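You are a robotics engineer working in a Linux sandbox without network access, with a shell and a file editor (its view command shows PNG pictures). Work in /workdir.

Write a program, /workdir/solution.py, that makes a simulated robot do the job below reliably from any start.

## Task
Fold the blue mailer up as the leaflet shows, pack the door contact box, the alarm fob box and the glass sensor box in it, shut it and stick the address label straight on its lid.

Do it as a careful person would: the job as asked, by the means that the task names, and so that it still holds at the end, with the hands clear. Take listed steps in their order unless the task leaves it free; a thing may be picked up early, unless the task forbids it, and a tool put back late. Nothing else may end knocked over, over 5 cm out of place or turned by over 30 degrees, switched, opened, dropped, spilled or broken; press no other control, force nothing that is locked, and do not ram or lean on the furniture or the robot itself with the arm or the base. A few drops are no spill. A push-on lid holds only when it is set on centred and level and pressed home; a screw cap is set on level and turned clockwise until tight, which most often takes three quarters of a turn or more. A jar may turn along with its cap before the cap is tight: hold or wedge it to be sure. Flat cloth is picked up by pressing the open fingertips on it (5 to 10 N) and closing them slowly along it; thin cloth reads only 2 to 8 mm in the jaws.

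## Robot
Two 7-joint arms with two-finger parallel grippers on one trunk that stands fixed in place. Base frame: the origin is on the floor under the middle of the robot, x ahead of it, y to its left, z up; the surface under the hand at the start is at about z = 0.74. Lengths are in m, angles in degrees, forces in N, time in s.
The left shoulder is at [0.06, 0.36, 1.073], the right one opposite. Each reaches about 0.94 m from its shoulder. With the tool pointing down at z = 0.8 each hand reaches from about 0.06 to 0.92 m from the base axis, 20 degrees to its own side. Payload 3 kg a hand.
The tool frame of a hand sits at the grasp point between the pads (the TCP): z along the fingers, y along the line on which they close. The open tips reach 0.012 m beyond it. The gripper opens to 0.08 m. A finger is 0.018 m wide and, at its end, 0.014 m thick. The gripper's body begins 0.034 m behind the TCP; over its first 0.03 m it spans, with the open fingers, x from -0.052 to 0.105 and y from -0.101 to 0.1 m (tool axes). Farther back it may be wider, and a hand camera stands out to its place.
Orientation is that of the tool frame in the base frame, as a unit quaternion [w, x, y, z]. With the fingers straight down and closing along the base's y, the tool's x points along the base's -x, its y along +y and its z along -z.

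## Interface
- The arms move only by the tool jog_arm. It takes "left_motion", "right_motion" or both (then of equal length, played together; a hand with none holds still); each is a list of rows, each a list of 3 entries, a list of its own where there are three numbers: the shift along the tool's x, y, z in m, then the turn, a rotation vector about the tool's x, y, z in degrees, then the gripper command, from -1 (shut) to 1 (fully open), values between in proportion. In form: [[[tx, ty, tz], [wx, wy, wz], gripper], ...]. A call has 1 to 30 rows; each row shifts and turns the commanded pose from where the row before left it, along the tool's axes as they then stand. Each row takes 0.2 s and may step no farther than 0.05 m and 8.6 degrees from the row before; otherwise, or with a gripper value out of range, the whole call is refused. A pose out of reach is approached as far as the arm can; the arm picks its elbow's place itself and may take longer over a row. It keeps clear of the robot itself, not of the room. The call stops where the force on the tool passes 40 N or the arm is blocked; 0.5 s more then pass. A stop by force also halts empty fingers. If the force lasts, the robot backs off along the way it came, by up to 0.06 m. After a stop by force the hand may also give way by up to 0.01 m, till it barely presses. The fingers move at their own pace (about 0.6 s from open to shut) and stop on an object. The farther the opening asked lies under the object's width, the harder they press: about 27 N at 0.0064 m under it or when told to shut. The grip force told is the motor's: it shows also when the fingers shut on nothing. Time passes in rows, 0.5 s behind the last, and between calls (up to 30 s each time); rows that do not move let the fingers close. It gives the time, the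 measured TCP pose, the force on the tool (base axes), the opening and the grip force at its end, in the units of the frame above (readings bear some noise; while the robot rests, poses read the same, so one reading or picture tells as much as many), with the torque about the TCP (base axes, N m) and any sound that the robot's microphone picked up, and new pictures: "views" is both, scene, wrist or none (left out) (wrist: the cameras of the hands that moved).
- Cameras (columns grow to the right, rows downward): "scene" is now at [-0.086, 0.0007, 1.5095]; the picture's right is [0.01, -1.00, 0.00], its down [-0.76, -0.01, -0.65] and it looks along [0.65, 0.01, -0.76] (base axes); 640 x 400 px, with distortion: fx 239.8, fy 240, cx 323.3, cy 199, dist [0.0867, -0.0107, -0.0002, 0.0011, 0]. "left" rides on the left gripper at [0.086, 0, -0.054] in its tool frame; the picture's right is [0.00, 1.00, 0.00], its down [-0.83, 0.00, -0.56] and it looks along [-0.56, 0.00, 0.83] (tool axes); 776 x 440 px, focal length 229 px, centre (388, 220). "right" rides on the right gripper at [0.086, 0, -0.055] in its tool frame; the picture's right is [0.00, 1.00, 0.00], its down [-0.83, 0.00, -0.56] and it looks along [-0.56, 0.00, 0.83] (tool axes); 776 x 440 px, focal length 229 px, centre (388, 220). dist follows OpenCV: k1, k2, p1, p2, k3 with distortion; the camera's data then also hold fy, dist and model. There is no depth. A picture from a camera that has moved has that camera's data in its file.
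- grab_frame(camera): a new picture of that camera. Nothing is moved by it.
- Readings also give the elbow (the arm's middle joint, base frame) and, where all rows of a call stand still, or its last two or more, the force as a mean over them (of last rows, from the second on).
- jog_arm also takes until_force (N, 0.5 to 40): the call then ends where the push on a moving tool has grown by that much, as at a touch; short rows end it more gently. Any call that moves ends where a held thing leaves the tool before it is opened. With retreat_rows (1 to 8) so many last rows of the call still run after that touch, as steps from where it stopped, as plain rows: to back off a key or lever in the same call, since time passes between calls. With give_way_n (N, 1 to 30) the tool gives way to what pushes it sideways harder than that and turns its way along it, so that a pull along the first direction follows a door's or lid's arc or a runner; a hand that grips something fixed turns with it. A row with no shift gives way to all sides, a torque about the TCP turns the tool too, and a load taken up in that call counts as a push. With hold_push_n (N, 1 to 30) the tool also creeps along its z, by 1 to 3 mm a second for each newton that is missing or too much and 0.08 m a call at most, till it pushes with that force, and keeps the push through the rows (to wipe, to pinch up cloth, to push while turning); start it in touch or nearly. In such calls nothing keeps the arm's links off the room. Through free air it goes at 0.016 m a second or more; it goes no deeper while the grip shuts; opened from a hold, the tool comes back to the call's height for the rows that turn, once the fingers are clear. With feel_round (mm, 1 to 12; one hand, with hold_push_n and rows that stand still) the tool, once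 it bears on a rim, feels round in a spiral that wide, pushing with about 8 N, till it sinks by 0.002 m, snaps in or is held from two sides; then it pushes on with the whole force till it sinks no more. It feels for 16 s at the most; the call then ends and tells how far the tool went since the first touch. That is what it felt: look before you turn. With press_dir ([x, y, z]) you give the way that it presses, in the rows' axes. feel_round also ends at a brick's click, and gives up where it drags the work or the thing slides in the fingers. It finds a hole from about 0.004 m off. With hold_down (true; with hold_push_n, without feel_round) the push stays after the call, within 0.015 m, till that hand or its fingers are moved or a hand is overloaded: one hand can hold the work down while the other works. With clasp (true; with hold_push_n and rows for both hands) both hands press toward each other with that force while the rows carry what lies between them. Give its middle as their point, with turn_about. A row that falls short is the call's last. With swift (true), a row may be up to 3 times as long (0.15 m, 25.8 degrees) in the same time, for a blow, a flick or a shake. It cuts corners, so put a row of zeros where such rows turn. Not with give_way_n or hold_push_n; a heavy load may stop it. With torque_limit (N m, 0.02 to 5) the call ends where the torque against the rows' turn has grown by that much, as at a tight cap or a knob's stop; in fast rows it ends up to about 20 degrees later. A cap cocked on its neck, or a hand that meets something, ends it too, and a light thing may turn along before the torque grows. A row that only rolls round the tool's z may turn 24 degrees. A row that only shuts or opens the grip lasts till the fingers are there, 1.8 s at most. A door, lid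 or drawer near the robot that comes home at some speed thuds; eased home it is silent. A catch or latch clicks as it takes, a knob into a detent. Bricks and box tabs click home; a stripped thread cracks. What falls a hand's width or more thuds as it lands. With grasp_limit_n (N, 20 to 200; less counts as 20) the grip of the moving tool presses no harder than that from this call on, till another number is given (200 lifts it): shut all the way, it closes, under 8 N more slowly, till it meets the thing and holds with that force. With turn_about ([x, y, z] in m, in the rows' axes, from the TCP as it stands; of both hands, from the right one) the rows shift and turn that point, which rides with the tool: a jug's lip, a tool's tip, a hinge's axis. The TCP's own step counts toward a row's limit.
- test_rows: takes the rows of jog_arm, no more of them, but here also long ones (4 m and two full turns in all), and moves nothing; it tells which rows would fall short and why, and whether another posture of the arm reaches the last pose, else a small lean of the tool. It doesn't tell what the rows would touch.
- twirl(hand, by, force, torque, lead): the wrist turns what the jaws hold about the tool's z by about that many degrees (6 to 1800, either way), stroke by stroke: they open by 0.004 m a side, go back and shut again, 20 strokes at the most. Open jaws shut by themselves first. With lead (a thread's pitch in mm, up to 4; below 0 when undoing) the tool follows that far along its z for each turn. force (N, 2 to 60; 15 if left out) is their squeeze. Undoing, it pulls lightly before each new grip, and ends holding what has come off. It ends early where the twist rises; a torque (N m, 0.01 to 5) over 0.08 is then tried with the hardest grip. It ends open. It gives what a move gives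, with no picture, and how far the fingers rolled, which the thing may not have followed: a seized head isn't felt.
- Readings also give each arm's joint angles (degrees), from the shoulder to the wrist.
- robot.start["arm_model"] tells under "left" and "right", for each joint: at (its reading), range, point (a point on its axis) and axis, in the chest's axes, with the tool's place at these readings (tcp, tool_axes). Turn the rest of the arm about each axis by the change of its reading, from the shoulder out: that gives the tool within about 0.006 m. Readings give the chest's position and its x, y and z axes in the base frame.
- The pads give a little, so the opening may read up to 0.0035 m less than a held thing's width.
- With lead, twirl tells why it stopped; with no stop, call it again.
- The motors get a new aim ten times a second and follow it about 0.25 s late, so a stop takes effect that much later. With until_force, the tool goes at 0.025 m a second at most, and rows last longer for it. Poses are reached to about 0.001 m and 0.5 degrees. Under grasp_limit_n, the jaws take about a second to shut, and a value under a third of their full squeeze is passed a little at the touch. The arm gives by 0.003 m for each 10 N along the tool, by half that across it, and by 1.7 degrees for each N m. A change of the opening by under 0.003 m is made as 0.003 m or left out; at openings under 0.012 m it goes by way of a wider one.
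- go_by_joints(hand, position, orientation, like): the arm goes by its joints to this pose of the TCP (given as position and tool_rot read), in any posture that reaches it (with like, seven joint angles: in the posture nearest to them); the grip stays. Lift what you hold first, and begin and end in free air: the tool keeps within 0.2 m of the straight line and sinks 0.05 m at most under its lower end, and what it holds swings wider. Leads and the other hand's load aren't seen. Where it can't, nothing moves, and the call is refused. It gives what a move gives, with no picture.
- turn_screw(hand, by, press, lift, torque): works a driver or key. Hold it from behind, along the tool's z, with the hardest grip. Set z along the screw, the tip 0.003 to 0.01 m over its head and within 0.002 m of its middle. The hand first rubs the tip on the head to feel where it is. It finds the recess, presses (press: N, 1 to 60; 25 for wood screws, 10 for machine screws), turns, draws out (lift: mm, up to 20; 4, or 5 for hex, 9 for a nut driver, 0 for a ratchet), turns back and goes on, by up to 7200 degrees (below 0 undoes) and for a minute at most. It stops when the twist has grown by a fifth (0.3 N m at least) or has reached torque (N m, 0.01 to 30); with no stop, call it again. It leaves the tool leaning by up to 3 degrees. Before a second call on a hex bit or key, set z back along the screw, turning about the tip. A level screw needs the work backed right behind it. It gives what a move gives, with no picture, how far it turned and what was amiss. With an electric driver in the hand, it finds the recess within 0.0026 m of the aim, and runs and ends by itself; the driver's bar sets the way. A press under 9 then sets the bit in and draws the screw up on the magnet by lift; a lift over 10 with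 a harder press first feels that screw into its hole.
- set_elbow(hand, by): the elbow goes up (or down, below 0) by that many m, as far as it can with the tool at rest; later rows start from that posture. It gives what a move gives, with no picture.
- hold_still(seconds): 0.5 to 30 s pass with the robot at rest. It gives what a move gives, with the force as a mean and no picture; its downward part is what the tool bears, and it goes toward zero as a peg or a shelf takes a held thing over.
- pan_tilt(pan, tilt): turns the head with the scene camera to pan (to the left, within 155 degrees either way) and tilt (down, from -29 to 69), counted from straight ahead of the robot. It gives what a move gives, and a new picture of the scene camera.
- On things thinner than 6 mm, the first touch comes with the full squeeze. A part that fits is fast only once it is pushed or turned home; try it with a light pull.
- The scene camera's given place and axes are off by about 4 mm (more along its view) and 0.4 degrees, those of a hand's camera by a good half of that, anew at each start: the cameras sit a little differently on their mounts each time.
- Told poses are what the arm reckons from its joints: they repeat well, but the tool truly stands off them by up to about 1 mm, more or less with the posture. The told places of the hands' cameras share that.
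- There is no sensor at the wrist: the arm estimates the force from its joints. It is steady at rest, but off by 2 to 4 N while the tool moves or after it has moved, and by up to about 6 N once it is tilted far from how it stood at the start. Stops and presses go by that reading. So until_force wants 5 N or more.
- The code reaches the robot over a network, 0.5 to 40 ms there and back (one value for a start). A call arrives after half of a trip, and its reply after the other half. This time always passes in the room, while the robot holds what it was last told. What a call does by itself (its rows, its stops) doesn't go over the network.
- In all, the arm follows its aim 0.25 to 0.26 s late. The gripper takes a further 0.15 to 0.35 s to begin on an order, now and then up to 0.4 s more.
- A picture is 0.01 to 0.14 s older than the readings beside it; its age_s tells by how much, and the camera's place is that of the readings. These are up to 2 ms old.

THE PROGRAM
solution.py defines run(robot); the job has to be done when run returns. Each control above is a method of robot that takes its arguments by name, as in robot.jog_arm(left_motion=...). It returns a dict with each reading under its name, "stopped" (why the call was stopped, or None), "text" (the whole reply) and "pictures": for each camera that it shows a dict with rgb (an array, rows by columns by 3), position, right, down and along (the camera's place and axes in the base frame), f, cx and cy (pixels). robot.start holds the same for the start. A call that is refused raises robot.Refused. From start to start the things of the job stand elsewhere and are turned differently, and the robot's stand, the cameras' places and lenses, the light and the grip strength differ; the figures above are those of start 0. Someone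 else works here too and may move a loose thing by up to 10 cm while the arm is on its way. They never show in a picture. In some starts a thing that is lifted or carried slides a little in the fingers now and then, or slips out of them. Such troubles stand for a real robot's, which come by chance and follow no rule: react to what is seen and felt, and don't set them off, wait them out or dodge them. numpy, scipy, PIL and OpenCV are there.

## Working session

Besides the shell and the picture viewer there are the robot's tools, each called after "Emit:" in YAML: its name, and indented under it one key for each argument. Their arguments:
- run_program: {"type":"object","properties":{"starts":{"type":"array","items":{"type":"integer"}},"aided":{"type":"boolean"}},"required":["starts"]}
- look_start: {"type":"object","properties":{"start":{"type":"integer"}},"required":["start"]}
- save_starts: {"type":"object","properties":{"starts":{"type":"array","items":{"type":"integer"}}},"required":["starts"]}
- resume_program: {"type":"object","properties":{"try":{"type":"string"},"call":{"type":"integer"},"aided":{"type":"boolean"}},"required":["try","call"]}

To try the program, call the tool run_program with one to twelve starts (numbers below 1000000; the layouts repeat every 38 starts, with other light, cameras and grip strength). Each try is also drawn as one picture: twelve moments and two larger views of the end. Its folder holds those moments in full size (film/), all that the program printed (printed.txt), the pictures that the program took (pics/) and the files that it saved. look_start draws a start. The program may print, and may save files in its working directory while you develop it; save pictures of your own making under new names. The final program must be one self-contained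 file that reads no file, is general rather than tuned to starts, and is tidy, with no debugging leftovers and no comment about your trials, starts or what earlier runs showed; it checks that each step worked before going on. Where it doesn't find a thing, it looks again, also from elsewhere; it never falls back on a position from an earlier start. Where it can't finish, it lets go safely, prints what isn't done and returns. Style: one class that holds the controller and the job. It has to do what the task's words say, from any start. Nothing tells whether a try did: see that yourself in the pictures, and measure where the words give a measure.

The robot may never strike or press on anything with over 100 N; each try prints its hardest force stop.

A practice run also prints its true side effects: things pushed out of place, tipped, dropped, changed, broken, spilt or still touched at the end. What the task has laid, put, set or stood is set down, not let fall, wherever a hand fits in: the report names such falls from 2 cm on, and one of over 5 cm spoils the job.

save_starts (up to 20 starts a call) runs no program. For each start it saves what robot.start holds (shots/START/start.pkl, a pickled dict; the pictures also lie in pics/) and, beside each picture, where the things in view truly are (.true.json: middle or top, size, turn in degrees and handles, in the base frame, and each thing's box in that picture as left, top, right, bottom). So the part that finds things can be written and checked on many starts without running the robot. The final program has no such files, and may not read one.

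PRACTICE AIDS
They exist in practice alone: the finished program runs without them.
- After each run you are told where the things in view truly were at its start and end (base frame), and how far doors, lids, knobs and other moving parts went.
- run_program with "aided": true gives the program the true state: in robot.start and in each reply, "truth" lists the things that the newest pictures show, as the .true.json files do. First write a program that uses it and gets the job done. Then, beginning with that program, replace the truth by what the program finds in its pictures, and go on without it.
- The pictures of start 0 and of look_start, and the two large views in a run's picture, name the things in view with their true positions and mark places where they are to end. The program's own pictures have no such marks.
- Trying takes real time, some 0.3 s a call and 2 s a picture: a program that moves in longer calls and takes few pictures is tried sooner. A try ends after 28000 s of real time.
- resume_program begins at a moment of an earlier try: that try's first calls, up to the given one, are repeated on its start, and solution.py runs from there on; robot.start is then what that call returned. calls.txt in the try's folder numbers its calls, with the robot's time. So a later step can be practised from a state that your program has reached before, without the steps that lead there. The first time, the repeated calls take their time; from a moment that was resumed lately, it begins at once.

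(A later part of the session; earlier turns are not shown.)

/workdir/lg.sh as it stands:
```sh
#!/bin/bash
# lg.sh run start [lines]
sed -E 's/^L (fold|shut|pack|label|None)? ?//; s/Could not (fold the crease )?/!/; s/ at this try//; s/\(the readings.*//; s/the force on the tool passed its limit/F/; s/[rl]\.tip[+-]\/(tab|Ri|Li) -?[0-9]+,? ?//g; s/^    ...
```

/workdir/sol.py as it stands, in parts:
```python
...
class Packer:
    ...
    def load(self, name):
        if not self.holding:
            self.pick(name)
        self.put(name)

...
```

View /workdir/m0.png

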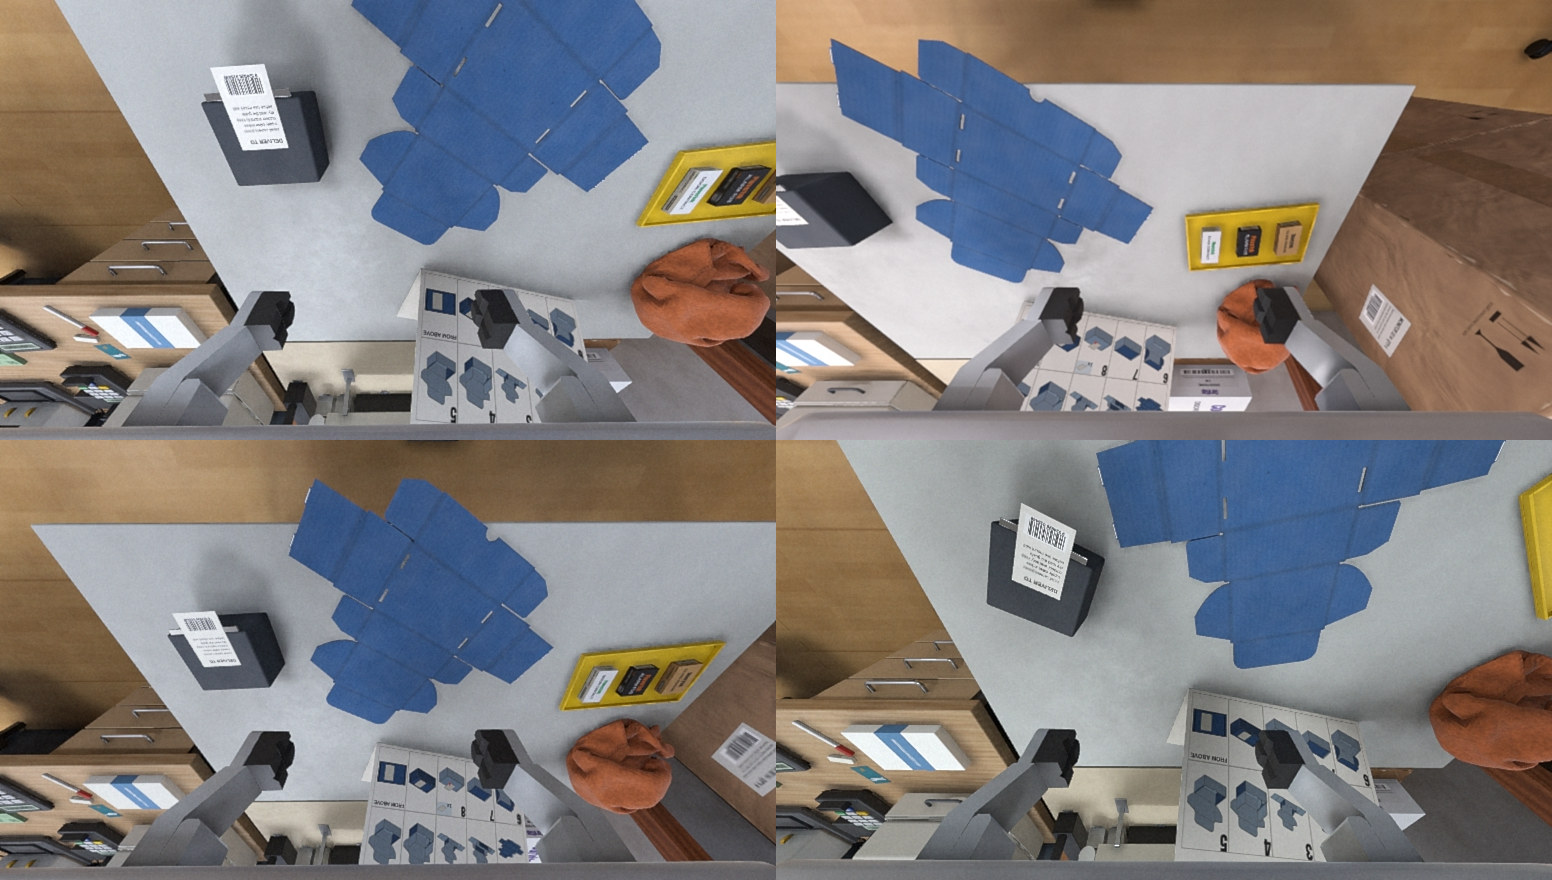

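```bash
cd /workdir; for s in 58 50 52; do echo == $s; ./lg.sh 071 $s 400 | grep -v 'squeeze:\|tuck:' | cut -c1-190 | head -48; done
```

```text
== 58
survey c6 [536 31 -110] 336 e[-1.4 0.2 0.3] tray[-0.7 -5.9 0] lab[-2 4.3 0.4]
c28 0.94 e[-1.1 -0.2 0.5] F87/85 Rf-14/-13 Lf-14/-13
make_room c36 0.99 e[-1 -0.1 -0.1] at[430 5 -90]
swing:808 c56 [Lf-13 Rf-13 F84 B40 L2 Lw43] M[-0.7 -1 -0.2] l[110.5 153.2 118.1] f[1 2 -3] w3 r[-19.5 5.3 5] f[-5 -3 25] w0
swing:808 c57 [B30 Lw40] M[-0.7 -2 -0.2] l[111.7 175.3 97.4] f[3 3 1] w3 r[-19.2 5.5 5.2] f[-5 -4 26] w0
swing:808 c64 [L5 Lw12] M[-1.7 2 -1.2] l[119.9 93.1 145.4] f[1 5 0] w3 r[-224.6 0.8 4.7] f[-1 -3 20] w51
swing:808 c65 [L-60 Lw-14] M[-1.7 3 -1.2] l[120.1 48.9 124.9] f[4 3 5] w3 r[-224.6 0.8 4.8] f[-2 -3 21] w51
swing:808 c66 [L-62] M[-1.7 3 -1.2] l[120.1 47.2 122.7] f[4 3 4] w3
raise_back:855 c67 [Lw-17] M[-1.7 3 -1.2] l[119.2 40.1 122.3] f[2 3 5] w3
raise_back:855 c68 [Rb-2 Lb-2 L-60] M[-1.7 3 -1.2] l[119 31.4 122] f[3 1 7] w3
raise_back:855 c69 [Rb-5 Lb-5 L-58] M[-1.7 3 -1.2] l[119 22.4 122] f[3 2 8] w3
raise_back:855 c70 [Rb-10 Lb-10] M[-1.7 3 -1.2] l[119.3 14 120.9] f[3 2 12] w3
raise_back:855 c71 [Rb-17 Lb-17] M[-1.7 3 -1.2] l[119 4.7 119.4] f[3 2 14] w3
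raise_back:855 c72 [Ro-2 Rb-23 Lb-23] M[-1.7 3 -1.2] l[119.3 -3.8 117.2] f[3 2 16] w3
raise_back:855 c73 [Rb-30 Lb-30] M[-1.7 3 -1.2] l[119.8 -12.9 114] f[5 0 20] w3
raise_back:855 c74 [Rb-40 Lb-40] M[-1.7 3 -1.2] l[119.8 -21.3 110.5] f[6 -2 22] w3 r[-224.7 0.8 4.8] f[-2 -3 20] w51
swing:808 c76 [Ro0 Rb-26 Lb-26 L-26 Lw-25] M[-1.7 2 -1.2] l[116.8 51.1 142.6] f[3 0 1] w3 r[-224.8 0.9 4.8] f[-2 -4 21] w51
swing:808 c77 [L-18 Lw-9] M[-1.7 1 -0.2] l[119.9 96.9 141.8] f[3 2 1] w3 r[-224.9 1 4.8] f[-2 -3 21] w51
raise_back:860 c78 [B86 Lw-4] M[-1.7 1 -0.2] l[118.9 96.6 140.7] f[-1 2 0] w40
raise_back:861 c79 [] M[-1.7 1 -0.2] l[184.3 114.3 159.7] f[1 3 -1] w40 r[-224.9 1 4.7] f[-2 -3 20] w51
c82 0.96 e[1 1.6 0.6] B86/86 L-18/-18 Rb-13/-26 Rw-1/0 Lb-27/-26 Lw-4/-4
make_room c93 0.93 e[-1.4 0.7 0.4] Rb-13/-24 at[401 -9 -90]
c106 0.55 e[2.3 -1.1 -0.1] B69/79 L-20/-34 Ro0/-25 Ri0/15 Rb-12/-24 Lb-23/-20
make_room c117 0.57 e[-9.8 0.6 0] B74/79 L-22/-33 Ro0/-22 Ri0/15 Rb-10/-24 Lb-28/-21 at[411 2 -90]
make_room c125 0.53 e[-8.9 0.5 -0.3] L-24/-32 Ro0/-20 Ri0/15 Rb-11/-24 Lb-29/-21 at[415 -11 -90]
pin c129 0.61 e[-9.9 0.8 -0.3] B73/79 L-21/-32 Ro0/-21 Ri0/13 Rb-9/-24 Lf-18/-13 Lb-31/-21
c138 0.60 e[-13.6 0.2 0.5] B77/84 L-19/-33 Ro0/-21 Ri0/13 Rb-7/-24 Lf-19/-13 Lb88/-20
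c151 0.53 e[-7.8 0.4 0.7] F85/85 B77/82 L-23/-33 Ro0/-20 Ri0/16 Rb-10/-26 Rw9/0 Lf88/2 Lb88/-20
make_room c160 0.57 e[-8.8 0.2 -0.3] L-25/-33 Ro0/-20 Ri0/16 Rb-10/-26 Rw11/0 Lf88/2 Lb89/-20 at[414 -9 -90]
pin c169 0.53 e[-9.1 0.3 -0.3] L-25/-33 Ro0/-22 Ri0/16 Rb-10/-26 Rw11/0 Lf88/2 Lb89/-20
!outer-: the finger has missed the edge of the card
at c172 [Lf2 Ro-22 Rt2 Ri16 Lo2 B81 Lb-20 L-33] M[-9.1 0.3 -0.3] l[245.4 -1.2 0.5] f[0 -1 1] w0 r[-149.2 17 299.1] f[0 0 2] w79
   ~ l[11,21,4,156,-18,3,32] r[22,-25,-1,150,31,50,-89]
c177 0.62 e[-9.8 -0.6 -0.5] F83/85 B77/81 L-24/-33 Ro0/-22 Ri0/16 Rb-10/-26 Rw11/0 Lo-4/2 Lt1/2 Li1/1 Lf8/2 Lb-17/-20
pin c181 0.55 e[-8.4 1.1 0] L-23/-33 Ro0/-22 Ri0/15 Rb-9/-26 Rw12/0 Lo-4/2 Lf8/2
!outer-: the finger has missed the edge of the card
at c184 [Lt2] M[-8.4 1.1 0] l[246.4 0.2 1] f[0 0 1] w0 r[-224 -3.6 4.7] f[-4 -5 20] w51
   ~ l[13,21,3,156,-17,4,34] r[7,20,8,151,-51,18,-25]
c192 0.58 e[-11.7 -0.4 -0.6] F89/85 B76/81 L-22/-33 Ro0/-27 Ri0/18 Rf-19/-13 Rb-10/-26 Rw13/0 Lo-5/2 Lt1/2 Li1/2 Lf8/2 Lb-13/-20
pin c196 0.56 e[-11.9 -0.2 -0.5] B76/81 L-22/-33 Ro0/-27 Ri0/17 Rf-19/-13 Rb-9/-26 Rw15/0 Lo-3/2 Lf8/2 Lb-13/-20
!outer-: the finger has missed the edge of the card
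at c199 [Li2 Ro-27 Ri17] M[-11.9 -0.2 -0.5] l[246.2 0.7 0.9] f[0 -1 0] w0 r[-225 -0.3 4.9] f[-1 -6 19] w51
   ~ l[14,21,2,156,-15,4,31] r[6,20,8,151,-51,18,-25]
c207 0.57 e[-12.1 -0.6 -0.6] F90/85 B74/81 L-20/-33 Ro0/-27 Ri0/19 Rf-25/-13 Rb-10/-26 Rw14/0 Lo-5/2 Lt1/2 Li1/2 Lf-2/2 Lb-9/-20
pin c216 0.60 e[-13 -0.5 -0.8] F90/85 B74/81 L-20/-33 Ro0/-27 Ri0/17 Rf-23/-13 Rb-10/-26 Rw15/0 Lo-5/2 Lf-5/2 Lb-13/-20
!outer-: the finger has missed the edge of the card
at c219 [] M[-13 -0.5 -0.8] l[245.8 -0.1 0.8] f[0 0 0] w0 r[-149.7 17.9 298.6] f[0 1 4] w79
   ~ l[15,21,2,156,-14,3,30] r[19,-25,0,151,31,50,-90]
== 50
survey c6 [469 -73 -90] 233 e[0.4 1 -0.1] tray[1 1.8 -0.1] lab[4.1 0.4 0.5]
c28 0.97 e[-0.9 0.7 -0.3] F88/85 Rf-15/-14 Lf-15/-14
!make room: stopped in row 14 (left hand): F at 40 N 
at c31 [Rf-14 Lf-14 F90] M[27.2 22.7 -1.3] l[39.7 -60.2 44.1] f[0 1 0] w2 r[-178 20.2 299.6] f[2 0 -1] w80
   ~ l.tip+/F -1, l.tip-/F -0 l[35,22,11,138,-12,20,-34] r[30,-22,-20,146,22,51,-92]
make_room c36 1.00 e[-1.1 0.6 -0.4] at[441 -37 -92]
swing:808 c57 [L2 B40 F75 Lw43] M[0.3 -1.9 -0.4] l[110.5 153.8 118.1] f[1 2 -2] w3 r[-18.3 5.5 4.9] f[-4 -4 26] w0
swing:808 c58 [B29 Lw40] M[0.3 -1.9 -0.4] l[111.9 175.1 97.3] f[1 3 2] w3 r[-18.2 5.6 5] f[-2 -4 26] w0
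swing:808 c65 [L5 B28 Lw12] M[-1.8 2 -1.4] l[119.8 93.4 145.2] f[1 3 2] w3 r[-224.2 0.8 4.6] f[-1 -1 21] w50
swing:808 c66 [L-60 Lw-14] M[-1.8 3 -1.4] l[119.9 49.1 125.3] f[5 0 11] w3 r[-224.3 0.7 4.6] f[-1 -1 20] w50
swing:808 c67 [L-62] M[-1.8 3 -1.4] l[119.8 48.1 123.4] f[4 1 10] w3
raise_back:855 c68 [Lw-17] M[-1.8 3 -1.4] l[119.3 40.3 122.6] f[2 2 9] w3
raise_back:855 c69 [L-60] M[-1.8 3 -1.4] l[119 31.4 122.6] f[3 1 11] w3
raise_back:855 c70 [Rb-5 L-57 Lb-5] M[-1.8 3 -1.4] l[119.2 23 122] f[2 2 12] w3
raise_back:855 c71 [Rb-10 L-55 Lb-10] M[-1.8 3 -1.4] l[119.3 14.6 121.1] f[3 2 13] w3
raise_back:855 c72 [Rb-16 Ro-2 Lb-16] M[-1.8 3 -1.4] l[119.3 5.6 119.8] f[4 0 16] w3
raise_back:855 c73 [Rb-22 Lb-22] M[-1.8 3 -1.4] l[119.5 -3.2 117.4] f[5 -1 19] w3
raise_back:855 c74 [Rb-29 Ro-4 Ri2 Lb-29] M[-1.8 3 -1.4] l[119.9 -12.3 114.3] f[8 -2 23] w3
raise_back:855 c75 [Rb-39 Lb-39] M[-1.8 3 -1.4] l[119.8 -20.9 110.8] f[8 -4 25] w3 r[-224.4 0.7 4.6] f[-1 0 20] w50
swing:808 c77 [Rb-25 L-26 Ro0 Lb-25 Lw-26] M[-1.8 2 -1.4] l[116.7 51 142.3] f[4 -1 4] w3 r[-224.5 0.8 4.6] f[-1 -1 21] w50
swing:808 c78 [L-18 Lw-9] M[-1.8 0 -0.4] l[119.8 97.6 141.3] f[6 1 5] w3 r[-224.6 0.9 4.6] f[-1 -1 21] w50
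raise_back:860 c79 [Lw-4] M[-1.8 0 -0.4] l[119.8 97.9 141.7] f[2 1 3] w40
raise_back:861 c80 [] M[-1.8 0 -0.4] l[184.5 114.2 159.9] f[1 1 2] w40
c83 0.98 e[0.6 1.6 0.6] B85/85 L-18/-18 Rb-14/-25 Rw-2/0 Lb-26/-25 Lw3/-4
c92 0.97 e[0.2 1.4 0.8] B73/73 Rb-16/-25 Lb88/92
!front ear-: stopped in row 17 (left hand): F at 40 N 
at c93 [B73 Ro-2 Lb92 Lf-12] M[-0.7 0.4 0.8] l[138 -95.1 52.9] f[1 1 0] w0 r[-222.4 -5.1 5.1] f[3 1 2] w50
   ~ l.tip+/Lf 2, l.tip-/Lf 3, l[34,12,12,153,91,13,-45] r[18,20,-5,150,-38,16,-36]
c101 0.95 e[-1.3 1.5 0.4] F75/73 Lf-13/-12
c114 0.99 e[0.6 1.3 -0.3] F72/71 Lf88/91
c119 0.96 e[0.3 1.4 -0.1] F85/85
c124 0.95 e[0.4 1.2 -0.1] B80/80
> 157 [('latch', 947)] heard: click, click
c164 0.93 e[0.8 1.2 0] F96/88 B88/88 Lo95/90 Lt80/79 Li100/100 Lf88/90 Lb90/90
make_room c175 0.94 e[0.5 1.5 0.1] at[464 80 -90]
c188 0.96 e[-1.6 0.9 0] B88/90 Rb88/87 Lt80/94 Li100/86
c196 0.94 e[-1.3 1.4 0.1] F88/90 Rf88/86 Lt80/94 Li100/86
!outer+: stopped in row 5 (left hand): F at 40 N 
at c225 [Rb90 B90 Li86 Lt93 Ro90 Rt69 Ri111 Lo90 Rf90 Lb90 Lf90 F90] M[0.7 0.4 0.1] r[89.4 0.6 31.5] f[-2 0 0] w9 l[-79 -23 76.4] f[1 1 3] w33
   ~ l.body/L -1, l.body/Lw -3, l.tip+/Lt -1, l.tip-/F 4, l.tip-/Lt -1, l.tip-/Lf 3, r.body/Rt 2, r.body/Ri 2, r.tip+/Rf 3, r.tip+/Rb 3, r.tip-/Ro -0, r.tip-/Rf 3, r.tip-/Rb 3 l[29,10,-3,149
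c234 0.90 e[0.8 0.8 -0.1] F88/90 B88/89 Ro63/51 Rt53/48 Ri99/69 Rf90/87 Rb90/87 Lt80/93 Li100/86
make_room c242 0.92 e[0.4 1.5 0.3] Ri97/69 Lt80/93 Li100/86 at[464 81 -90]
> 277 [('latch', 947)] heard: click, click
!outer+: stopped in row 3 (right hand): F at 40 N 
at c277 [L-23 Rt84 Ri96] M[-0.2 -1.1 0.1] r[90 1.4 28.4] f[0 1 0] w10 l[-80.1 -22 77.7] f[1 -1 9] w33
   ~ l.body/Lw 1, l.tip+/Lo 4, l.tip+/Lt 1, l.tip-/F 4, l.tip-/Lo 4, l.tip-/Lt 0, l.tip-/Lf 3, r.body/Ro 1, r.body/Rt 0, r.body/Ri 0, r.tip+/Rf 4, r.tip+/Rb 4, r.tip-/Ro -0, r.tip-/Rf 3, r.t
c286 0.97 e[-0.6 1.2 0.1] F88/90 B88/89 Ro87/90 Rt80/83 Ri100/96 Rf90/90 Rb90/90 Lt80/94 Li100/86
c288 0.94 e[0.1 1.2 0.3] Lt80/94 Li100/86
== 52
survey c6 [558 -47 -60] 386 e[-1.2 1.1 0.4] tray[3.6 -1.5 0.1] lab[-0.6 4.2 -0.3]
> 11 [('peel', 772)] left hand out of reach, approached as far as the arm can: row 2 (row 2: the arm would meet the other arm; shor
!front: a pose is out of reach
at c11 [] M[-1.4 0.9 0.3] l[118.8 29.7 266.8] f[0 0 0] w60 r[-45.3 18.7 8] f[1 1 26] w0
   ~ r.tip+/0 0, r.tip-/0 0 l[23,-1,5,131,27,42,-75] r[41,61,-18,72,14,85,-10]
> 12 [('back_off', 563)] the right forearm leant on something, up to 5 N
c19 1.00 e[-1 1.5 0.4] F0/0 Rf-1/0 Lf-1/-0
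> 24 [('peel', 772)] left hand out of reach, approached as far as the arm can: row 2 (row 2: the arm would meet the other arm; shor
!front: a pose is out of reach
at c24 [] M[-1 1.4 0.3] l[116.6 35.2 269.4] f[2 3 0] w60 r[-44.8 18.5 7.8] f[1 0 27] w0
   ~ r.tip+/0 -0, r.tip-/0 -0 l[23,0,4,130,27,43,-75] r[40,61,-18,71,14,85,-9]
> 25 [('park', 526)] the right forearm leant on something, up to 5 N
c30 1.00 e[-1 1.8 0.3] F0/0 Rf-1/0 Lf-1/-0
> 35 [('peel', 772)] left hand out of reach, approached as far as the arm can: row 2 (row 2: the arm would meet the other arm; shor
!front: a pose is out of reach
at c35 [] M[-0.8 1.7 0.2] l[116.4 34.3 269.4] f[0 1 0] w60 r[-44.8 17.5 7.9] f[2 -3 28] w0
   ~ r.tip+/0 0, r.tip-/0 0 l[23,0,5,130,27,43,-76] r[40,60,-16,72,12,85,-8]
> 36 [('park', 526)] the right forearm leant on something, up to 4 N
c41 1.00 e[-0.9 1.3 0.3] F1/0 Rf-1/0 Lf-1/-0
> 46 [('peel', 772)] left hand out of reach, approached as far as the arm can: row 2 (row 2: the arm would meet the other arm; shor
!front: a pose is out of reach
at c46 [] M[-0.8 1.2 0.2] l[115.5 32 268.4] f[-2 1 -1] w60 r[-44.8 18 8] f[2 -2 26] w0
   ~ r.tip+/0 0, r.tip-/0 0 l[23,-1,5,130,27,42,-75] r[39,60,-15,72,12,85,-8]
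> 47 [('back_off', 563)] the right forearm leant on something, up to 14 N
c54 1.00 e[-1.1 1.9 0.2] F0/0 Rf-1/0 Lf-1/-0
TROUBLE could not fold the crease front [101, 5, 754, 701, 690]
at c54 [] M[-1.1 1.9 0.2] l[129.1 76.7 299.6] f[1 -1 0] w80 r[-129.8 -74.8 299] f[1 1 -2] w78
   ~  l[20,-1,1,126,31,49,-88] r[29,-5,-18,130,29,53,-96]
```

```bash
cd /workdir; cat > jl.py <<'E'
import pickle,sys,numpy as np
run,st,a,b=sys.argv[1],sys.argv[2],int(sys.argv[3]),int(sys.argv[4])
f=open(f'runs/{run}_start{st}/joints.pkl','rb')
while True:
    try: n,who,c,k,q0,q1,stopped,F=pickle.load(f)
    except EOFError: break
    if a<=n<=b:
        print(n,'%s:%d'%who[0] if who else '',c[:7],' '.join(f'{key[0]}{len(v)}' for key,v in k.items() if key.endswith('motion')),*[key[:8] for key in k if not key.endswith('motion')][:1],' '.join(h[0]+str(np.round(F[h]).astype(int).tolist()).replace(' ','') for h in F),(stopped or '')[:32], *([h[0]+str(np.round(q1[h]).astype(int).tolist()).replace(' ','') for h in F] if len(sys.argv)>5 else []))
E
python3 jl.py 071 58 83 106; echo; python3 jl.py 071 59 210 236; ls runs/071_start58/film
```

```text
83 unpin:551 jog_arm r4 l[1,1,0] r[-1,-2,0] 
84 unpin:552 jog_arm r9 l[0,2,0] r[-2,-1,1] 
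85 park:526 jog_arm r9 l[0,1,0] r[1,0,3] 
86 carry:731 jog_arm r22 l[1,1,0] r[-2,0,2] 
87 carry:732 jog_arm r3 l[1,1,0] r[-1,0,3] 
88 carry:739 jog_arm r10 l[1,1,0] r[0,0,2] 
89 carry:741 jog_arm r3 l[1,1,0] r[0,0,1] 
90 carry:742 jog_arm r14 l[2,0,0] r[-1,-1,1] 
91 park:526 jog_arm r9 l[2,0,1] r[0,0,3] 
94 pin:538 jog_arm r17 l[1,-2,0] r[-2,-1,1] 
95 pin:540 jog_arm r4 l[2,-2,0] r[-1,0,1] 
96 pin:542 jog_arm r6 hold_pus l[2,-2,0] r[-4,0,20] 
98 fold_ear:885 jog_arm l21 l[12,18,27] r[-4,-4,21] 
99 fold_ear:886 jog_arm l30 l[1,7,10] r[-5,-4,20] 
100 fold_ear:886 jog_arm l25 l[-1,-1,0] r[-5,-3,21] 
101 wait:501 hold_st  seconds l[-1,-1,0] r[-4,-3,21] 
102 fold_ear:888 jog_arm l18 l[0,0,1] r[-5,-4,21] 
103 fold_ear:889 jog_arm l9 l[1,1,3] r[-4,-3,20] 
104 park:526 jog_arm l19 l[2,0,0] r[-4,-3,20] 
105 swing_arm:506 go_by_j  hand l[1,-1,0] r[-4,-3,20] 

211 peel:772 jog_arm r26 l[-4,2,26] r[0,-1,2] 
212 peel:773 jog_arm r18 until_fo l[-4,2,26] r[-1,-1,2] stopped in row 13 (right hand): 
213 peel:774 jog_arm r15 until_fo l[-4,2,26] r[1,-3,1] stopped in row 8 (right hand): t
214 peel:777 jog_arm r30 hold_pus l[-4,2,25] r[0,-9,3] 
215 peel:778 jog_arm r21 hold_pus l[-4,2,25] r[-2,-5,2] 
216 roll_side:921 jog_arm r5 l[-3,2,24] r[-2,-6,5] 
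217 roll_side:922 jog_arm r19 l[-4,2,25] r[-2,-5,3] 
218 roll_side:923 jog_arm r19 l[-4,2,25] r[0,-4,2] 
219 roll_side:924 jog_arm r30 l[-2,5,25] r[-1,-7,5] 
220 roll_side:924 jog_arm r6 l[0,0,-1] r[-2,-2,1] stopped in row 3 (left hand): th
221 back_off:563 jog_arm r3 grasp_li l[0,0,-2] r[-1,0,1] 
222 back_off:564 jog_arm r6 l[1,1,0] r[0,-3,0] 
223 park:526 jog_arm r19 l[-1,0,-2] r[-2,-1,0] 
224 unpin:551 jog_arm l4 l[0,2,-3] r[-3,-2,0] 
225 unpin:552 jog_arm l6 l[0,-1,-2] r[-1,-2,0] 
226 park:526 jog_arm l13 l[0,2,-4] r[-1,-2,1] 
229 pin:538 jog_arm l15 l[1,2,-1] r[0,-2,0] 
230 pin:540 jog_arm l4 l[1,1,0] r[0,0,0] 
231 pin:542 jog_arm l6 hold_pus l[-7,3,26] r[2,-1,0] 
233 roll_side:914 jog_arm r21 l[-7,3,26] r[-2,-1,1] 
234 roll_side:924 jog_arm r30 l[-6,2,25] r[-1,-3,0] 
235 roll_side:924 jog_arm r18 l[0,1,-2] r[1,-2,3] stopped in row 13 (left hand): t
236 back_off:563 jog_arm r3 grasp_li l[0,1,-1] r[0,-2,1] 
00_0s.png
01_28s.png
02_52s.png
03_77s.png
04_106s.png
05_145s.png
06_199s.png
07_247s.png
08_306s.png
09_379s.png
10_474s.png
11_587s.png
```

View /workdir/runs/071_start58/film.png

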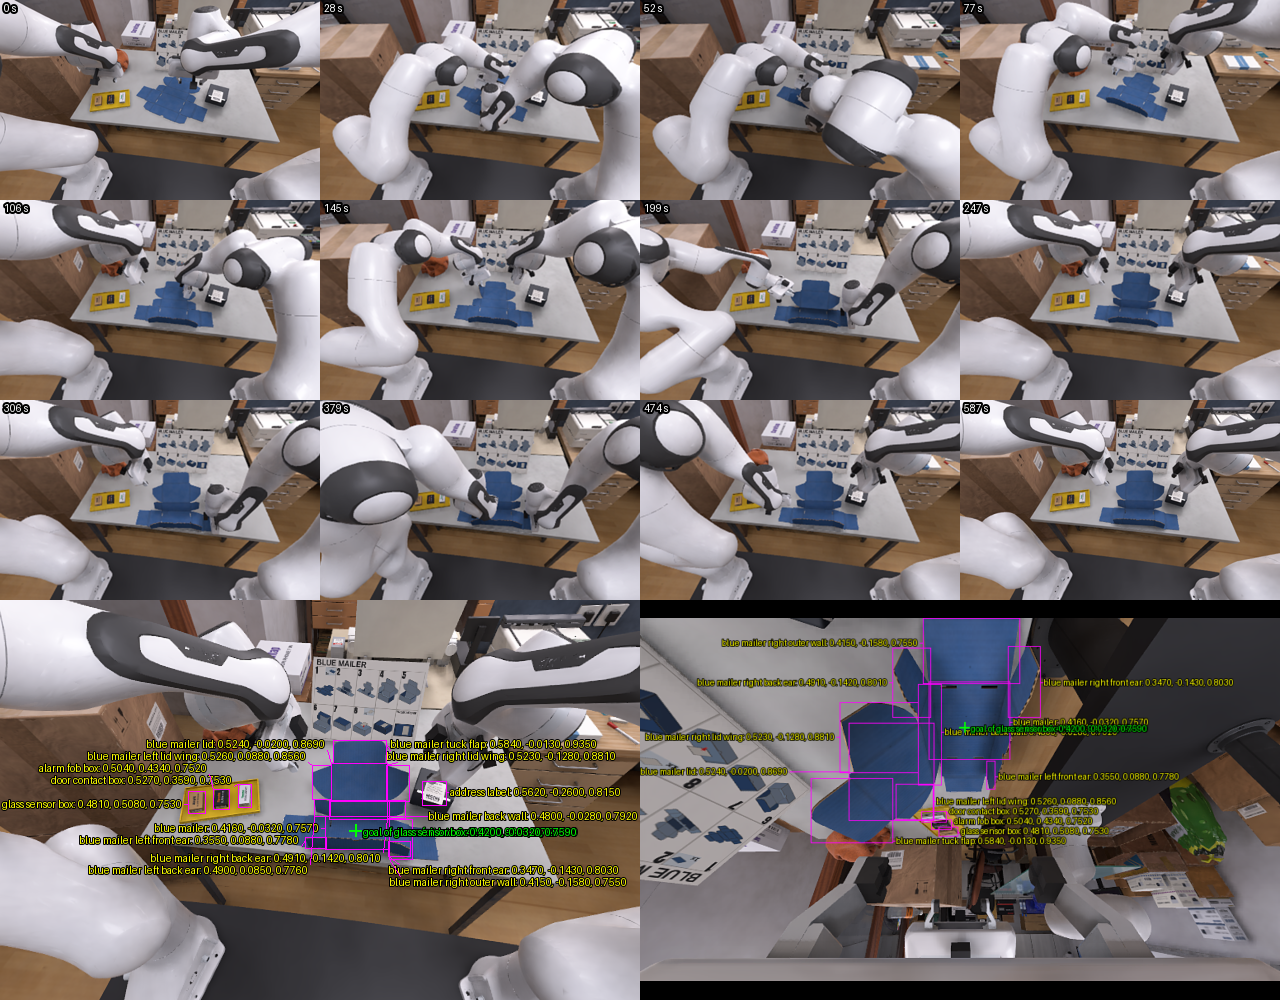

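```bash
cd /workdir; python3 jl.py 071 50 204 226 | cut -d' ' -f1,2,4- | tr '\n' ';'; echo; echo; python3 jl.py 071 50 254 277| cut -d' ' -f1,2,4- | tr '\n' ';'; echo; echo; python3 jl.py 071 50 92 94;  python3 jl.py 071 50 101 110; ./lg.sh 071 50 400 | tail -12; cat model.py off.py | head -90
```

```text
204 roll_side:923 r19 l[-2,3,24] r[1,-3,1] ;205 roll_side:924 r30 l[-2,4,25] r[2,-1,4] ;206 roll_side:924 r6 l[0,4,23] r[1,4,5] ;207 latch:942 r5 l[-2,3,27] r[2,-1,1] ;208 latch:944 r5 l[-2,5,27] r[2,1,0] ;209 latch:945 r10 l[-1,5,26] r[0,-2,10] ;210 latch:945 r5 l[-1,5,26] r[-4,1,13] ;211 latch:945 r3 l[-1,5,26] r[-4,1,14] ;212 latch:945 r3 l[-1,5,26] r[-3,2,14] ;213 latch:945 r3 l[-1,5,26] r[-4,3,16] ;214 latch:945 r3 l[-1,5,26] r[-4,3,16] ;215 latch:945 r3 l[-1,4,26] r[-4,3,20] ;216 latch:945 r3 l[-1,4,26] r[-5,3,22] ;217 latch:945 r3 l[0,4,26] r[-6,2,24] ;218 latch:945 r3 l[0,4,26] r[-7,1,27] ;219 latch:945 r3 l[0,4,26] r[-8,1,29] ;220 latch:945 r3 l[0,4,26] r[-8,0,31] ;221 latch:945 r3 l[0,4,26] r[-6,0,32] ;222 latch:945 r3 l[0,4,26] r[-6,0,32] ;223 wait:501  seconds l[0,4,25] r[-6,0,32] ;224 latch:945 r5 l[-2,4,26] r[1,2,0] ;225 latch:946 r9 l[1,-1,3] r[0,2,0] stopped in row 5 (left hand): th;226 back_off:563 r3 grasp_li l[1,-1,3] r[0,3,0] ;

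254 latch:945 r3 l[-5,6,26] r[0,1,12] ;255 latch:945 r3 l[-5,6,25] r[0,2,13] ;256 latch:945 r3 l[-5,6,25] r[-1,2,14] ;257 latch:945 r3 l[-4,6,25] r[-2,0,18] ;258 latch:945 r3 l[-4,6,25] r[-2,0,18] ;259 latch:945 r3 l[-4,6,25] r[-2,0,20] ;260 latch:945 r3 l[-4,6,25] r[-3,0,22] ;261 latch:945 r3 l[-4,6,25] r[-4,0,24] ;262 latch:945 r3 l[-4,6,25] r[-5,0,27] ;263 latch:945 r3 l[-4,6,25] r[-5,0,29] ;264 latch:945 r3 l[-4,6,25] r[-4,0,31] ;265 latch:945 r3 l[-4,6,25] r[-4,0,32] ;266 wait:501  seconds l[-4,6,25] r[-4,0,32] ;267 latch:945 r5 l[-5,6,26] r[1,0,-1] ;268 latch:946 r9 l[-4,5,25] r[3,2,0] ;269 latch:947 r7 l[-4,5,25] r[1,0,8] ;270 latch:947 r5 l[-3,5,25] r[-1,-2,13] ;271 latch:947 r3 l[-3,5,24] r[-1,0,15] ;272 latch:947 r3 l[-3,5,24] r[-2,-2,18] ;273 latch:947 r3 l[-3,5,24] r[-3,-1,20] ;274 latch:947 r3 l[-3,5,24] r[-4,-2,22] ;275 latch:947 r3 l[-3,5,24] r[-4,-3,24] ;276 latch:947 r3 l[-2,5,24] r[-5,-3,27] ;277 latch:947 r3 l[-1,-1,9] r[1,0,0] stopped in row 3 (right hand): t;

93 fold_ear:885 jog_arm l20 l[1,1,0] r[1,3,2] stopped in row 17 (left hand): t
94 back_off:563 jog_arm l3 grasp_li l[1,0,1] r[1,1,1] 
102 pin:538 jog_arm r17 l[1,0,0] r[1,1,0] 
103 pin:540 jog_arm r4 l[0,1,0] r[0,2,0] 
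104 pin:542 jog_arm r6 hold_pus l[0,1,0] r[-6,1,20] 
106 fold_ear:885 jog_arm l20 l[3,0,1] r[-6,1,20] 
107 fold_ear:886 jog_arm l30 l[0,3,1] r[0,3,20] 
108 fold_ear:886 jog_arm l20 l[2,-1,0] r[1,2,20] 
109 wait:501 hold_st  seconds l[2,-1,0] r[0,2,21] 
110 fold_ear:888 jog_arm l18 l[0,0,0] r[0,2,21] 
c330 0.95 e[0.1 1 0.2] Lt80/94 Li100/86
!pack the door contact box: the door contact box does not stay in sight
at c348 [] M[0.1 1 0.2] l[0.3 -1.2 297.9] f[0 -1 0] w78 r[-373 -77.1 298.7] f[1 0 -1] w80
   ~  l[-16,-15,22,138,6,57,1] r[29,-12,2,140,32,44,-81]
c351 0.95 e[0.2 1.7 0.3] Lt80/94 Li100/86
!pack the door contact box: the door contact box does not stay in sight
at c369 [] M[0.2 1.7 0.3] l[-0 -0.6 298.5] f[0 1 0] w78 r[-373 -77.5 298.7] f[1 0 0] w80
   ~  l[-19,-15,24,137,8,57,1] r[29,-12,2,140,32,44,-81]
c372 0.95 e[0 1.4 0.3] Lt80/94 Li100/86
TROUBLE could not pack the door contact box [101, 5, 970, 690]
at c372 [] M[0 1.4 0.3] l[150.2 1.1 298.6] f[0 0 0] w78 r[-150.7 -2.9 298.7] f[0 0 0] w80
   ~  l[4,-22,5,146,32,56,-101] r[29,-12,2,140,32,44,-81]
from lib import *
def sym(h): return h+[(-x,y) for x,y in h[::-1]]
def mir(p): return [(-x,y) for x,y in p[::-1]]
EAR=[(90,62),(141,62.5),(145,66),(145,112),(120,126),(90,128)]
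RIGHT={'o':[(93.2,-60),(164.3,-60),(164.3,60),(93.2,60)],'t':[(164.3,-56),(171.1,-56),(171.1,56),(164.3,56)],
 'i':[(171.1,-56),(241,-53),(241,53),(171.1,56)],'b':EAR,'f':[(x,-y) for x,y in EAR[::-1]],
 'w':[(82,134),(95,136),(108,142),(120,151),(132,164),(144.5,182),(144.5,217),(82,239)]}
PAN={'0':(None,None,None,sym([(93.2,-59),(93.2,59)])),
 'F':('0',(0,-59),(-1,0),sym([(0,-118),(7.5,-121),(11,-129),(90,-129),(90,-59)])[:-1]),
 'B':('0',(0,59),(1,0),sym([(90,59),(90,130)])),
 'L':('B',(0,130),(1,0),sym([(82.5,130),(82.5,245)])),
 'T':('L',(0,244.6),(1,0),sym([(77.5,244.6),(77.5,292),(75,301),(68,308),(58,310.5)]))}
for S,s in (('R',1),('L',-1)):
    for k,par,x in (('o','0',93.2),('t',S+'o',164.3),('i',S+'t',171.1),('f','F',89.9),('b','B',89.9),('w','L',82)):
        PAN[S+k]=(par,(s*x,0),(0,-s),RIGHT[k] if s>0 else mir(RIGHT[k]))
def frames(ang):
    """flat (x,y,z) -> folded, mm"""
    T={'0':(np.eye(3),np.zeros(3))}
    for k,(par,piv,ax,_) in PAN.items():
        if par is None: continue
        R=Rot.from_rotvec(V(*ax,0)*ang.get(k,0),degrees=True).as_matrix(); c=V(*piv,1.5)
        Rp,tp=T[par]; T[k]=(Rp@R,Rp@(c-R@c)+tp)
    return T
def on(ang,k,x,y,z=0):
    R,t=frames(ang)[k]; return R@V(x,y,z)+t
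def _fill(poly,st=3):
    P=np.array(poly,np.float32); lo,hi=P.min(0),P.max(0)
    G=[(x,y) for x in np.arange(lo[0],hi[0],st) for y in np.arange(lo[1],hi[1],st) if cv2.pointPolygonTest(P,(float(x),float(y)),False)>0]
    for a,b in zip(P,np.roll(P,-1,0)):
        G+=list(np.linspace(a,b,int(np.linalg.norm(b-a)/2)+2))
    return np.c_[np.array(G),np.full(len(G),1.5)]
FILL={k:_fill(v[3]) for k,v in PAN.items()}
def parts(w):
    h=w/2; c,s=np.cos(np.radians(34)),np.sin(np.radians(34))
    P={'body':((0,0,-66),(28,101,31),np.eye(3)),'rear':((-42,0,-68),(14,21,18),np.eye(3)),'cam':((95,0,-68),(21,21,12),ry(-34)),
       'arm':((55,0,-86),(32,10,5),ry(-20)),'wrist':((0,0,-180),(46,46,75),np.eye(3))}
    for n,g in (('+',1),('-',-1)):
        P['tip'+n]=((0,g*(h+7),2.5),(9,7,9.5),np.eye(3)); P['fin'+n]=((0,g*(h+15),-16),(10,4,11),rx(g*30)); P['root'+n]=((0,g*(h+17),-30),(10.5,8,6),np.eye(3))
    return P
def _surf(c,e,R):
    G=np.stack(np.meshgrid(*[np.linspace(-1,1,max(2,int(x/3))) for x in e]),-1).reshape(-1,3)
    G=G[np.abs(G).max(1)>.999]*e; return G@R.T+c
def dist(pts,c,e,R):
    q=np.abs((pts-c)@R)-e
    return (np.linalg.norm(np.maximum(q,0),axis=1)+np.minimum(q.max(1),0)).min()
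def boxes(tcp,R,w): return {n:(tcp+R@V(*c),V(*e),R@Q) for n,(c,e,Q) in parts(w).items()}
def clear(hands,ang,lim=5,skip=()):
    """hands: {name:(tcp mm,R,w mm)} in the mailer frame"""
    T=frames(ang); out=[]; B={h:boxes(*v) for h,v in hands.items()}
    for h,bx in B.items():
        for n,b in bx.items():
            z=b[0][2]-np.abs(b[2][2])@b[1]
            if z<lim: out.append(f'{h}.{n}/tab {z:.0f}')
            for k in PAN:
                d=dist(FILL[k]@T[k][0].T+T[k][1],*b)-1.5
                if d<lim: out.append(f'{h}.{n}/{k} {d:.0f}')
    if len(B)==2:
        a,b=B.values(); best=min((dist(_surf(*x),*y),n,m) for n,x in a.items() for m,y in b.items())
        if best[0]<40: out.append('HANDS %.0f %s/%s'%best)
    return ', '.join(o for o in out if not any(k in o for k in skip))
import pickle,model
from sol import *
from aid import SH
class Dummy:
    start=pickle.load(open('/workdir/shots/37/start.pkl','rb'))
def make():
    b=Packer(Dummy); b.origin=vec(0,0,0); b.yaw=0; return b
def chk(near,far,ang,lim=6,skip=()):
    H={n:(w[0],w[1],w[2] or 0) for n,w in (('n',near),('f',far)) if w is not None}
    return model.clear(H,{SH[k]:v for k,v in ang.items()},lim,skip)
LEFT={'outer-':90,'top-':80,'inner-':100,'front ear-':90,'back ear-':90,'front':88,'back':88,'lid':-19,'wing-':-4}
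```

```bash
cd /workdir; cat sim.py; cat t14.py | head -40
```

```text
"""Kinematic dry run of the program: joint margins, arm-arm distance, hand against feeder / tray."""
import pickle,inspect,sys,arm,model,lay,lib
from sol import *
import sol
from aid import SH
np.set_printoptions(suppress=True,precision=0,linewidth=200)
STEPS=('survey','carry','raise_front','take_wing','raise_back','fold_ear','upright','roll_side','pick','put','fold_wing','bend_flap','tuck','press_lid','take_label','stick_label','label')
def surf(w):
    return np.concatenate([model._surf(vec(*c),vec(*e),R)[::7] for n,(c,e,R) in model.parts(w).items()]+[vec(*itertools.product(*zip(-vec(*e),vec(*e))))@R.T+c for c,e,R in model.parts(w).values()])
SURF={w:surf(w) for w in (0,20,40,60,80)}
def seg(a,b,c,d):
    t=np.linspace(0,1,8)[:,None]; return np.linalg.norm((a+(b-a)*t)[:,None]-(c+(d-c)*t)[None],axis=2).min()
class Bot:
    class Refused(Exception): pass
    def __init__(s):
        s.start=pickle.load(open('/workdir/shots/37/start.pkl','rb')); s.q={h:vec(*s.start[h+'_joint angles']) for h in HANDS}; s.w={h:80. for h in HANDS}
        s.aim={h:arm.fk(h,s.q[h])[:2] for h in HANDS}; s.t=0; s.rec=[]; s.start=s.reply(); s.err={h:0 for h in HANDS}
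    def reply(s):
        r={'text':'','stopped':None,'clock':s.t}
        for h in HANDS:
            p,R=s.aim[h]; r.update({h+'_position':p,h+'_tool_rot':lib.mq(R),h+'_width':s.w[h]/1000,h+'_contact_force':[0,0,0],h+'_joint angles':s.q[h]})
        return r
    def tag(s):
        f=sys._getframe(); names=[]
        while f: 
            if f.f_code.co_filename.endswith('sol.py'): names.append((f.f_code.co_name,f.f_lineno,f.f_locals.get('wall')))
            f=f.f_back
        st=next((n+(w[0] if isinstance(w,str) else '') for n,_,w in names if n in STEPS),'look')
        sub=next(((n,l) for n,l,_ in names if n not in('call','move','go','leave','grip','withdraw','push')),('',0))
        return st,sub
    def jog_arm(s,left_motion=None,right_motion=None,**o):
        M={h:m for h,m in zip(HANDS,(left_motion,right_motion)) if m}; tag=s.tag()
        for i in range(len(next(iter(M.values())))):
            for h,m in M.items():
                t,w,g=m[i]; p,R=s.aim[h]; n=1+int(max(np.linalg.norm(t)/.02,np.linalg.norm(w)/4))
                assert np.linalg.norm(t)<.0501 and np.linalg.norm(w)<8.6
                for k in range(1,n+1):
                    P,Q=p+R@vec(*t)*k/n,R@turn(w,k/n); s.q[h],e,_=arm.ik(h,P,Q,s.q[h],2 if k==n else 1)
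                if e>1: s.q[h],e,_=arm.ik(h,P,Q,s.q[h],25)
                s.aim[h]=(P,Q); s.w[h]=(g+1)*40; s.err[h]=e
            s.t+=.2; s.rec.append((tag,s.b.side,s.b.mailer.copy(),{h:(s.aim[h],s.w[h],s.q[h],s.err[h]) for h in HANDS},list(M),{**s.b.angles,**s.b.locked}))
        s.t+=.5; r=s.reply()
        if tag[1][0] in('latch','press') and tag[0]=='roll_side': r['text']='heard click'
        return r
    def go_by_joints(s,hand,position,orientation,like):
        q=vec(*like); p0,R0,*_=arm.fk(hand,q); p,R=vec(*position),lib.qm(orientation); rv=cv2.Rodrigues(R0.T@R)[0].ravel()
        for k in np.linspace(0,1,12)[1:]: q,e,_=arm.ik(hand,p0+(p-p0)*k,R0@cv2.Rodrigues(rv*k)[0],q,2)
        for k in range(40): q,e,_=arm.ik(hand,p,R,q,2,{**arm.PAR,'k':.2,'rest':vec(*like)})
        s.err[hand]=e
        s.q[hand]=q; s.aim[hand]=(p,R); s.t+=2; return s.reply()
    def hold_still(s,seconds): s.t+=seconds; return s.reply()
EDGE=pickle.load(open('/workdir/edges.pkl','rb'))
def layout(n):
    T=lay.things(n); P=lambda n:vec(T[n]['centre'][0]*1000,T[n]['centre'][1]*1000,T[n]['yaw'])
    L={k:P(k) for k in T if 'centre' in T[k] and 'yaw' in T[k]}; lab=L.get('address label',vec(530,-400,-90)); L['address label']=lab
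    L.setdefault('yellow pick tray',L['alarm fob box'])
    L['edge']=EDGE[n]
    L['feeder']=vec(*placed(lab,(0,38,0))[:2],lab[2]); return L
class Dry(Packer):
    def __init__(s,L):
        s.L=L; r=Bot(); r.b=s; super().__init__(r); s.packed=set(); s.labelled=False; s.carries=[]
    def survey(s):
        s.frame=vec(500,0,SQUARE); s.move(s.at((170,0,310),ACROSS,80),s.at((-170,0,310),ACROSS,80))
        s.frame=s.mailer=s.L['blue mailer']; s.tray=s.L['yellow pick tray']; s.feeder=s.L['feeder']
        reach=placed(s.mailer,np.concatenate(mailer_faces({})))[:,0]; s.free_span=s.L['edge'],reach.max(); s.park(*HANDS)
    def look(s,expected=None):
        s.park(*s.free_hands); s.angles.update({s.named(k):v for k,v in (expected or {}).items()}); s.frame=s.mailer
    def carry(s,goal): s.carries.append(goal[:2]); super().carry(goal)
    def find(s,hand,name,tint,faces,guess,reach,turns,cell,views=()):
        if not views: s.go(hand,(placed((*guess[:2],0),(0,0,310)),rz(SQUARE)@ACROSS,80))
        if 'label' in name: return s.L['address label']
        p=s.L[name[4:]].copy(); p[2]=(p[2]-90-guess[2]+90)%180-90+guess[2]; return p
    def view(s,hand): return {'white':np.zeros((9,9),np.float32),'position':vec(0,0,0),'axes':np.eye(3),'f':1,'centre':vec(0,0)}
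    def width(s,h): return max(s.now[h+'_width']*1000,3)
    def check_grip(s,n): pass
    def put(s,n): super().put(n); s.packed.add(n)
    def is_packed(s,n): return n in s.packed
    def stick_label(s): super().stick_label(); s.labelled=True
    def label_on_lid(s): return s.mailer if s.labelled else None
    def move(s,near=None,far=None,step=40.,**o):
        if 'until_force' in o and sys._getframe(1).f_code.co_name=='peel':
            super().move(s.by(s.near,0,0,-4) if o['until_force']==5 else near[0]); return True
        return super().move(near,far,step,**o)
def body(h,q):
    p,R,P,A=arm.fk(h,q); return [(P[3],P[4],.062),(P[4],P[6],.055),(P[6],p-R[:,2]*.1,.05),(p-R[:,2]*.066-R[:,1]*.075,p-R[:,2]*.066+R[:,1]*.075,.036),(p-R[:,2]*.066,p-R[:,2]*.066+R[:,0]*.095,.025),(p-R[:,2]*.04,p,.02)]
def report(b,show=None):
    out={}
    for k,(tag,side,m,H,moved,ang) in enumerate(b.robot.rec):
        def put(kind,v,info=''):
            key=(tag[0]+'+-'[side<0],kind)
            if key not in out or v<out[key][0]: out[key]=(v,info,tag[1])
        for h in moved:
            (p,R),w,q,e=H[h]; mg=np.minimum(q-arm.RG[:,0],arm.RG[:,1]-q)
            if k: put('v'+h[0],-np.abs(q-b.robot.rec[k-1][3][h][2]).max()*(tag==b.robot.rec[k-1][0] and tag[1][0]!='park'))
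            put('m'+h[0],mg.min()-e*(e>1),f'@{mg.argmin()+1}'+(str(q) if show else ''))
            if p[2]<.74+.22 and k%2==0:
                pts=p*1000+SURF[int(round(w/20))*20]@R.T; z=pts[:,2]-740
                if (z<84).any() and tag[0]!='take_label': put('feeder',distance_to(pts[z<84],b.feeder,FEEDER),h[0])
                hi=16 if len(ang)>17 and 'flap' in ang or tag[0]=='fold_wing' else 27
                if (z<hi).any() and tag[0]!='pick': put('tray',distance_to(pts[z<hi],b.tray,TRAY),h[0])
                if tag[0] not in('pick','take_label'): put('far',b.free_span[1]-np.r_[0,pts[z<230,0]].max(),h[0])
        if k%3==0 and np.linalg.norm(H['left'][0][0]-H['right'][0][0])<.4:
            A,B=[body(h,H[h][2]) for h in HANDS]
            d=min((1000*(seg(a[0],a[1],c[0],c[1])-a[2]-c[2]),i,j) for i,a in enumerate(A) for j,c in enumerate(B)); put('arms',d[0],f'{d[1]}{d[2]}')
    return out
LIM={'vl':-30,'vr':-30,'ml':-1,'mr':-1,'feeder':12,'tray':8,'arms':0,'far':-15}
def dry(n,L=None,job=None,show=None,lim=LIM):
    b=Dry(L or layout(n)); o=''
    try: (job or (lambda b:(b.survey(),b.fold(),b.pack(),b.shut(),b.label())))(b)
    except Trouble as e: o='TROUBLE '+str(e)
    R=report(b,show)
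    return f"{n} {b.L['blue mailer']} {' '.join(map(str,b.carries))} {b.robot.t:.0f}s {o} | "+'; '.join(f"{k[0]} {k[1]} {v[0]:.0f}_{v[1]}:{v[2][1]}" for k,v in R.items() if v[0]<lim[k[1]]),b
def one(n): return dry(n)[0]
if __name__=='__main__':
    from multiprocessing import Pool
    for o in Pool(2).imap(one,[int(a) for a in sys.argv[1:]] or range(38)): print(o.replace('.','').replace('[ ','[').replace('  ',' '),flush=True)
from off import *
b=make(); b.frame=vec(0,0,0)
def W(w): return (w[0]-vec(0,0,740),w[1],w[2])
far=W(b.at((-20,5,3),rx(-14)@ACROSS,0))
for a in ((0,0,60),(30,0,48),(55,0,35)):
    print(a,chk(W(b.wing_grip(*a)),far,{'front':85,'front ear+':-12,'front ear-':-12,'back':a[0],'lid':a[1],'wing+':a[2]},12,('n.tip','f.tip')))
for a in ((85,0,5),(122,-62,-15),(133,-76,-15),(157,-56,-15),(110,-25,-25),(30,0,40),(22,0,50),(40,0,23),(55,0,0),(70,-15,0)):
    print(a,chk(W(b.wing_grip(*a)),None,{'front':85,'front ear+':-12,'front ear-':-12,'back':a[0],'lid':a[1],'wing+':a[2]},22,('/Rw','n.tip','n.fin')))
```

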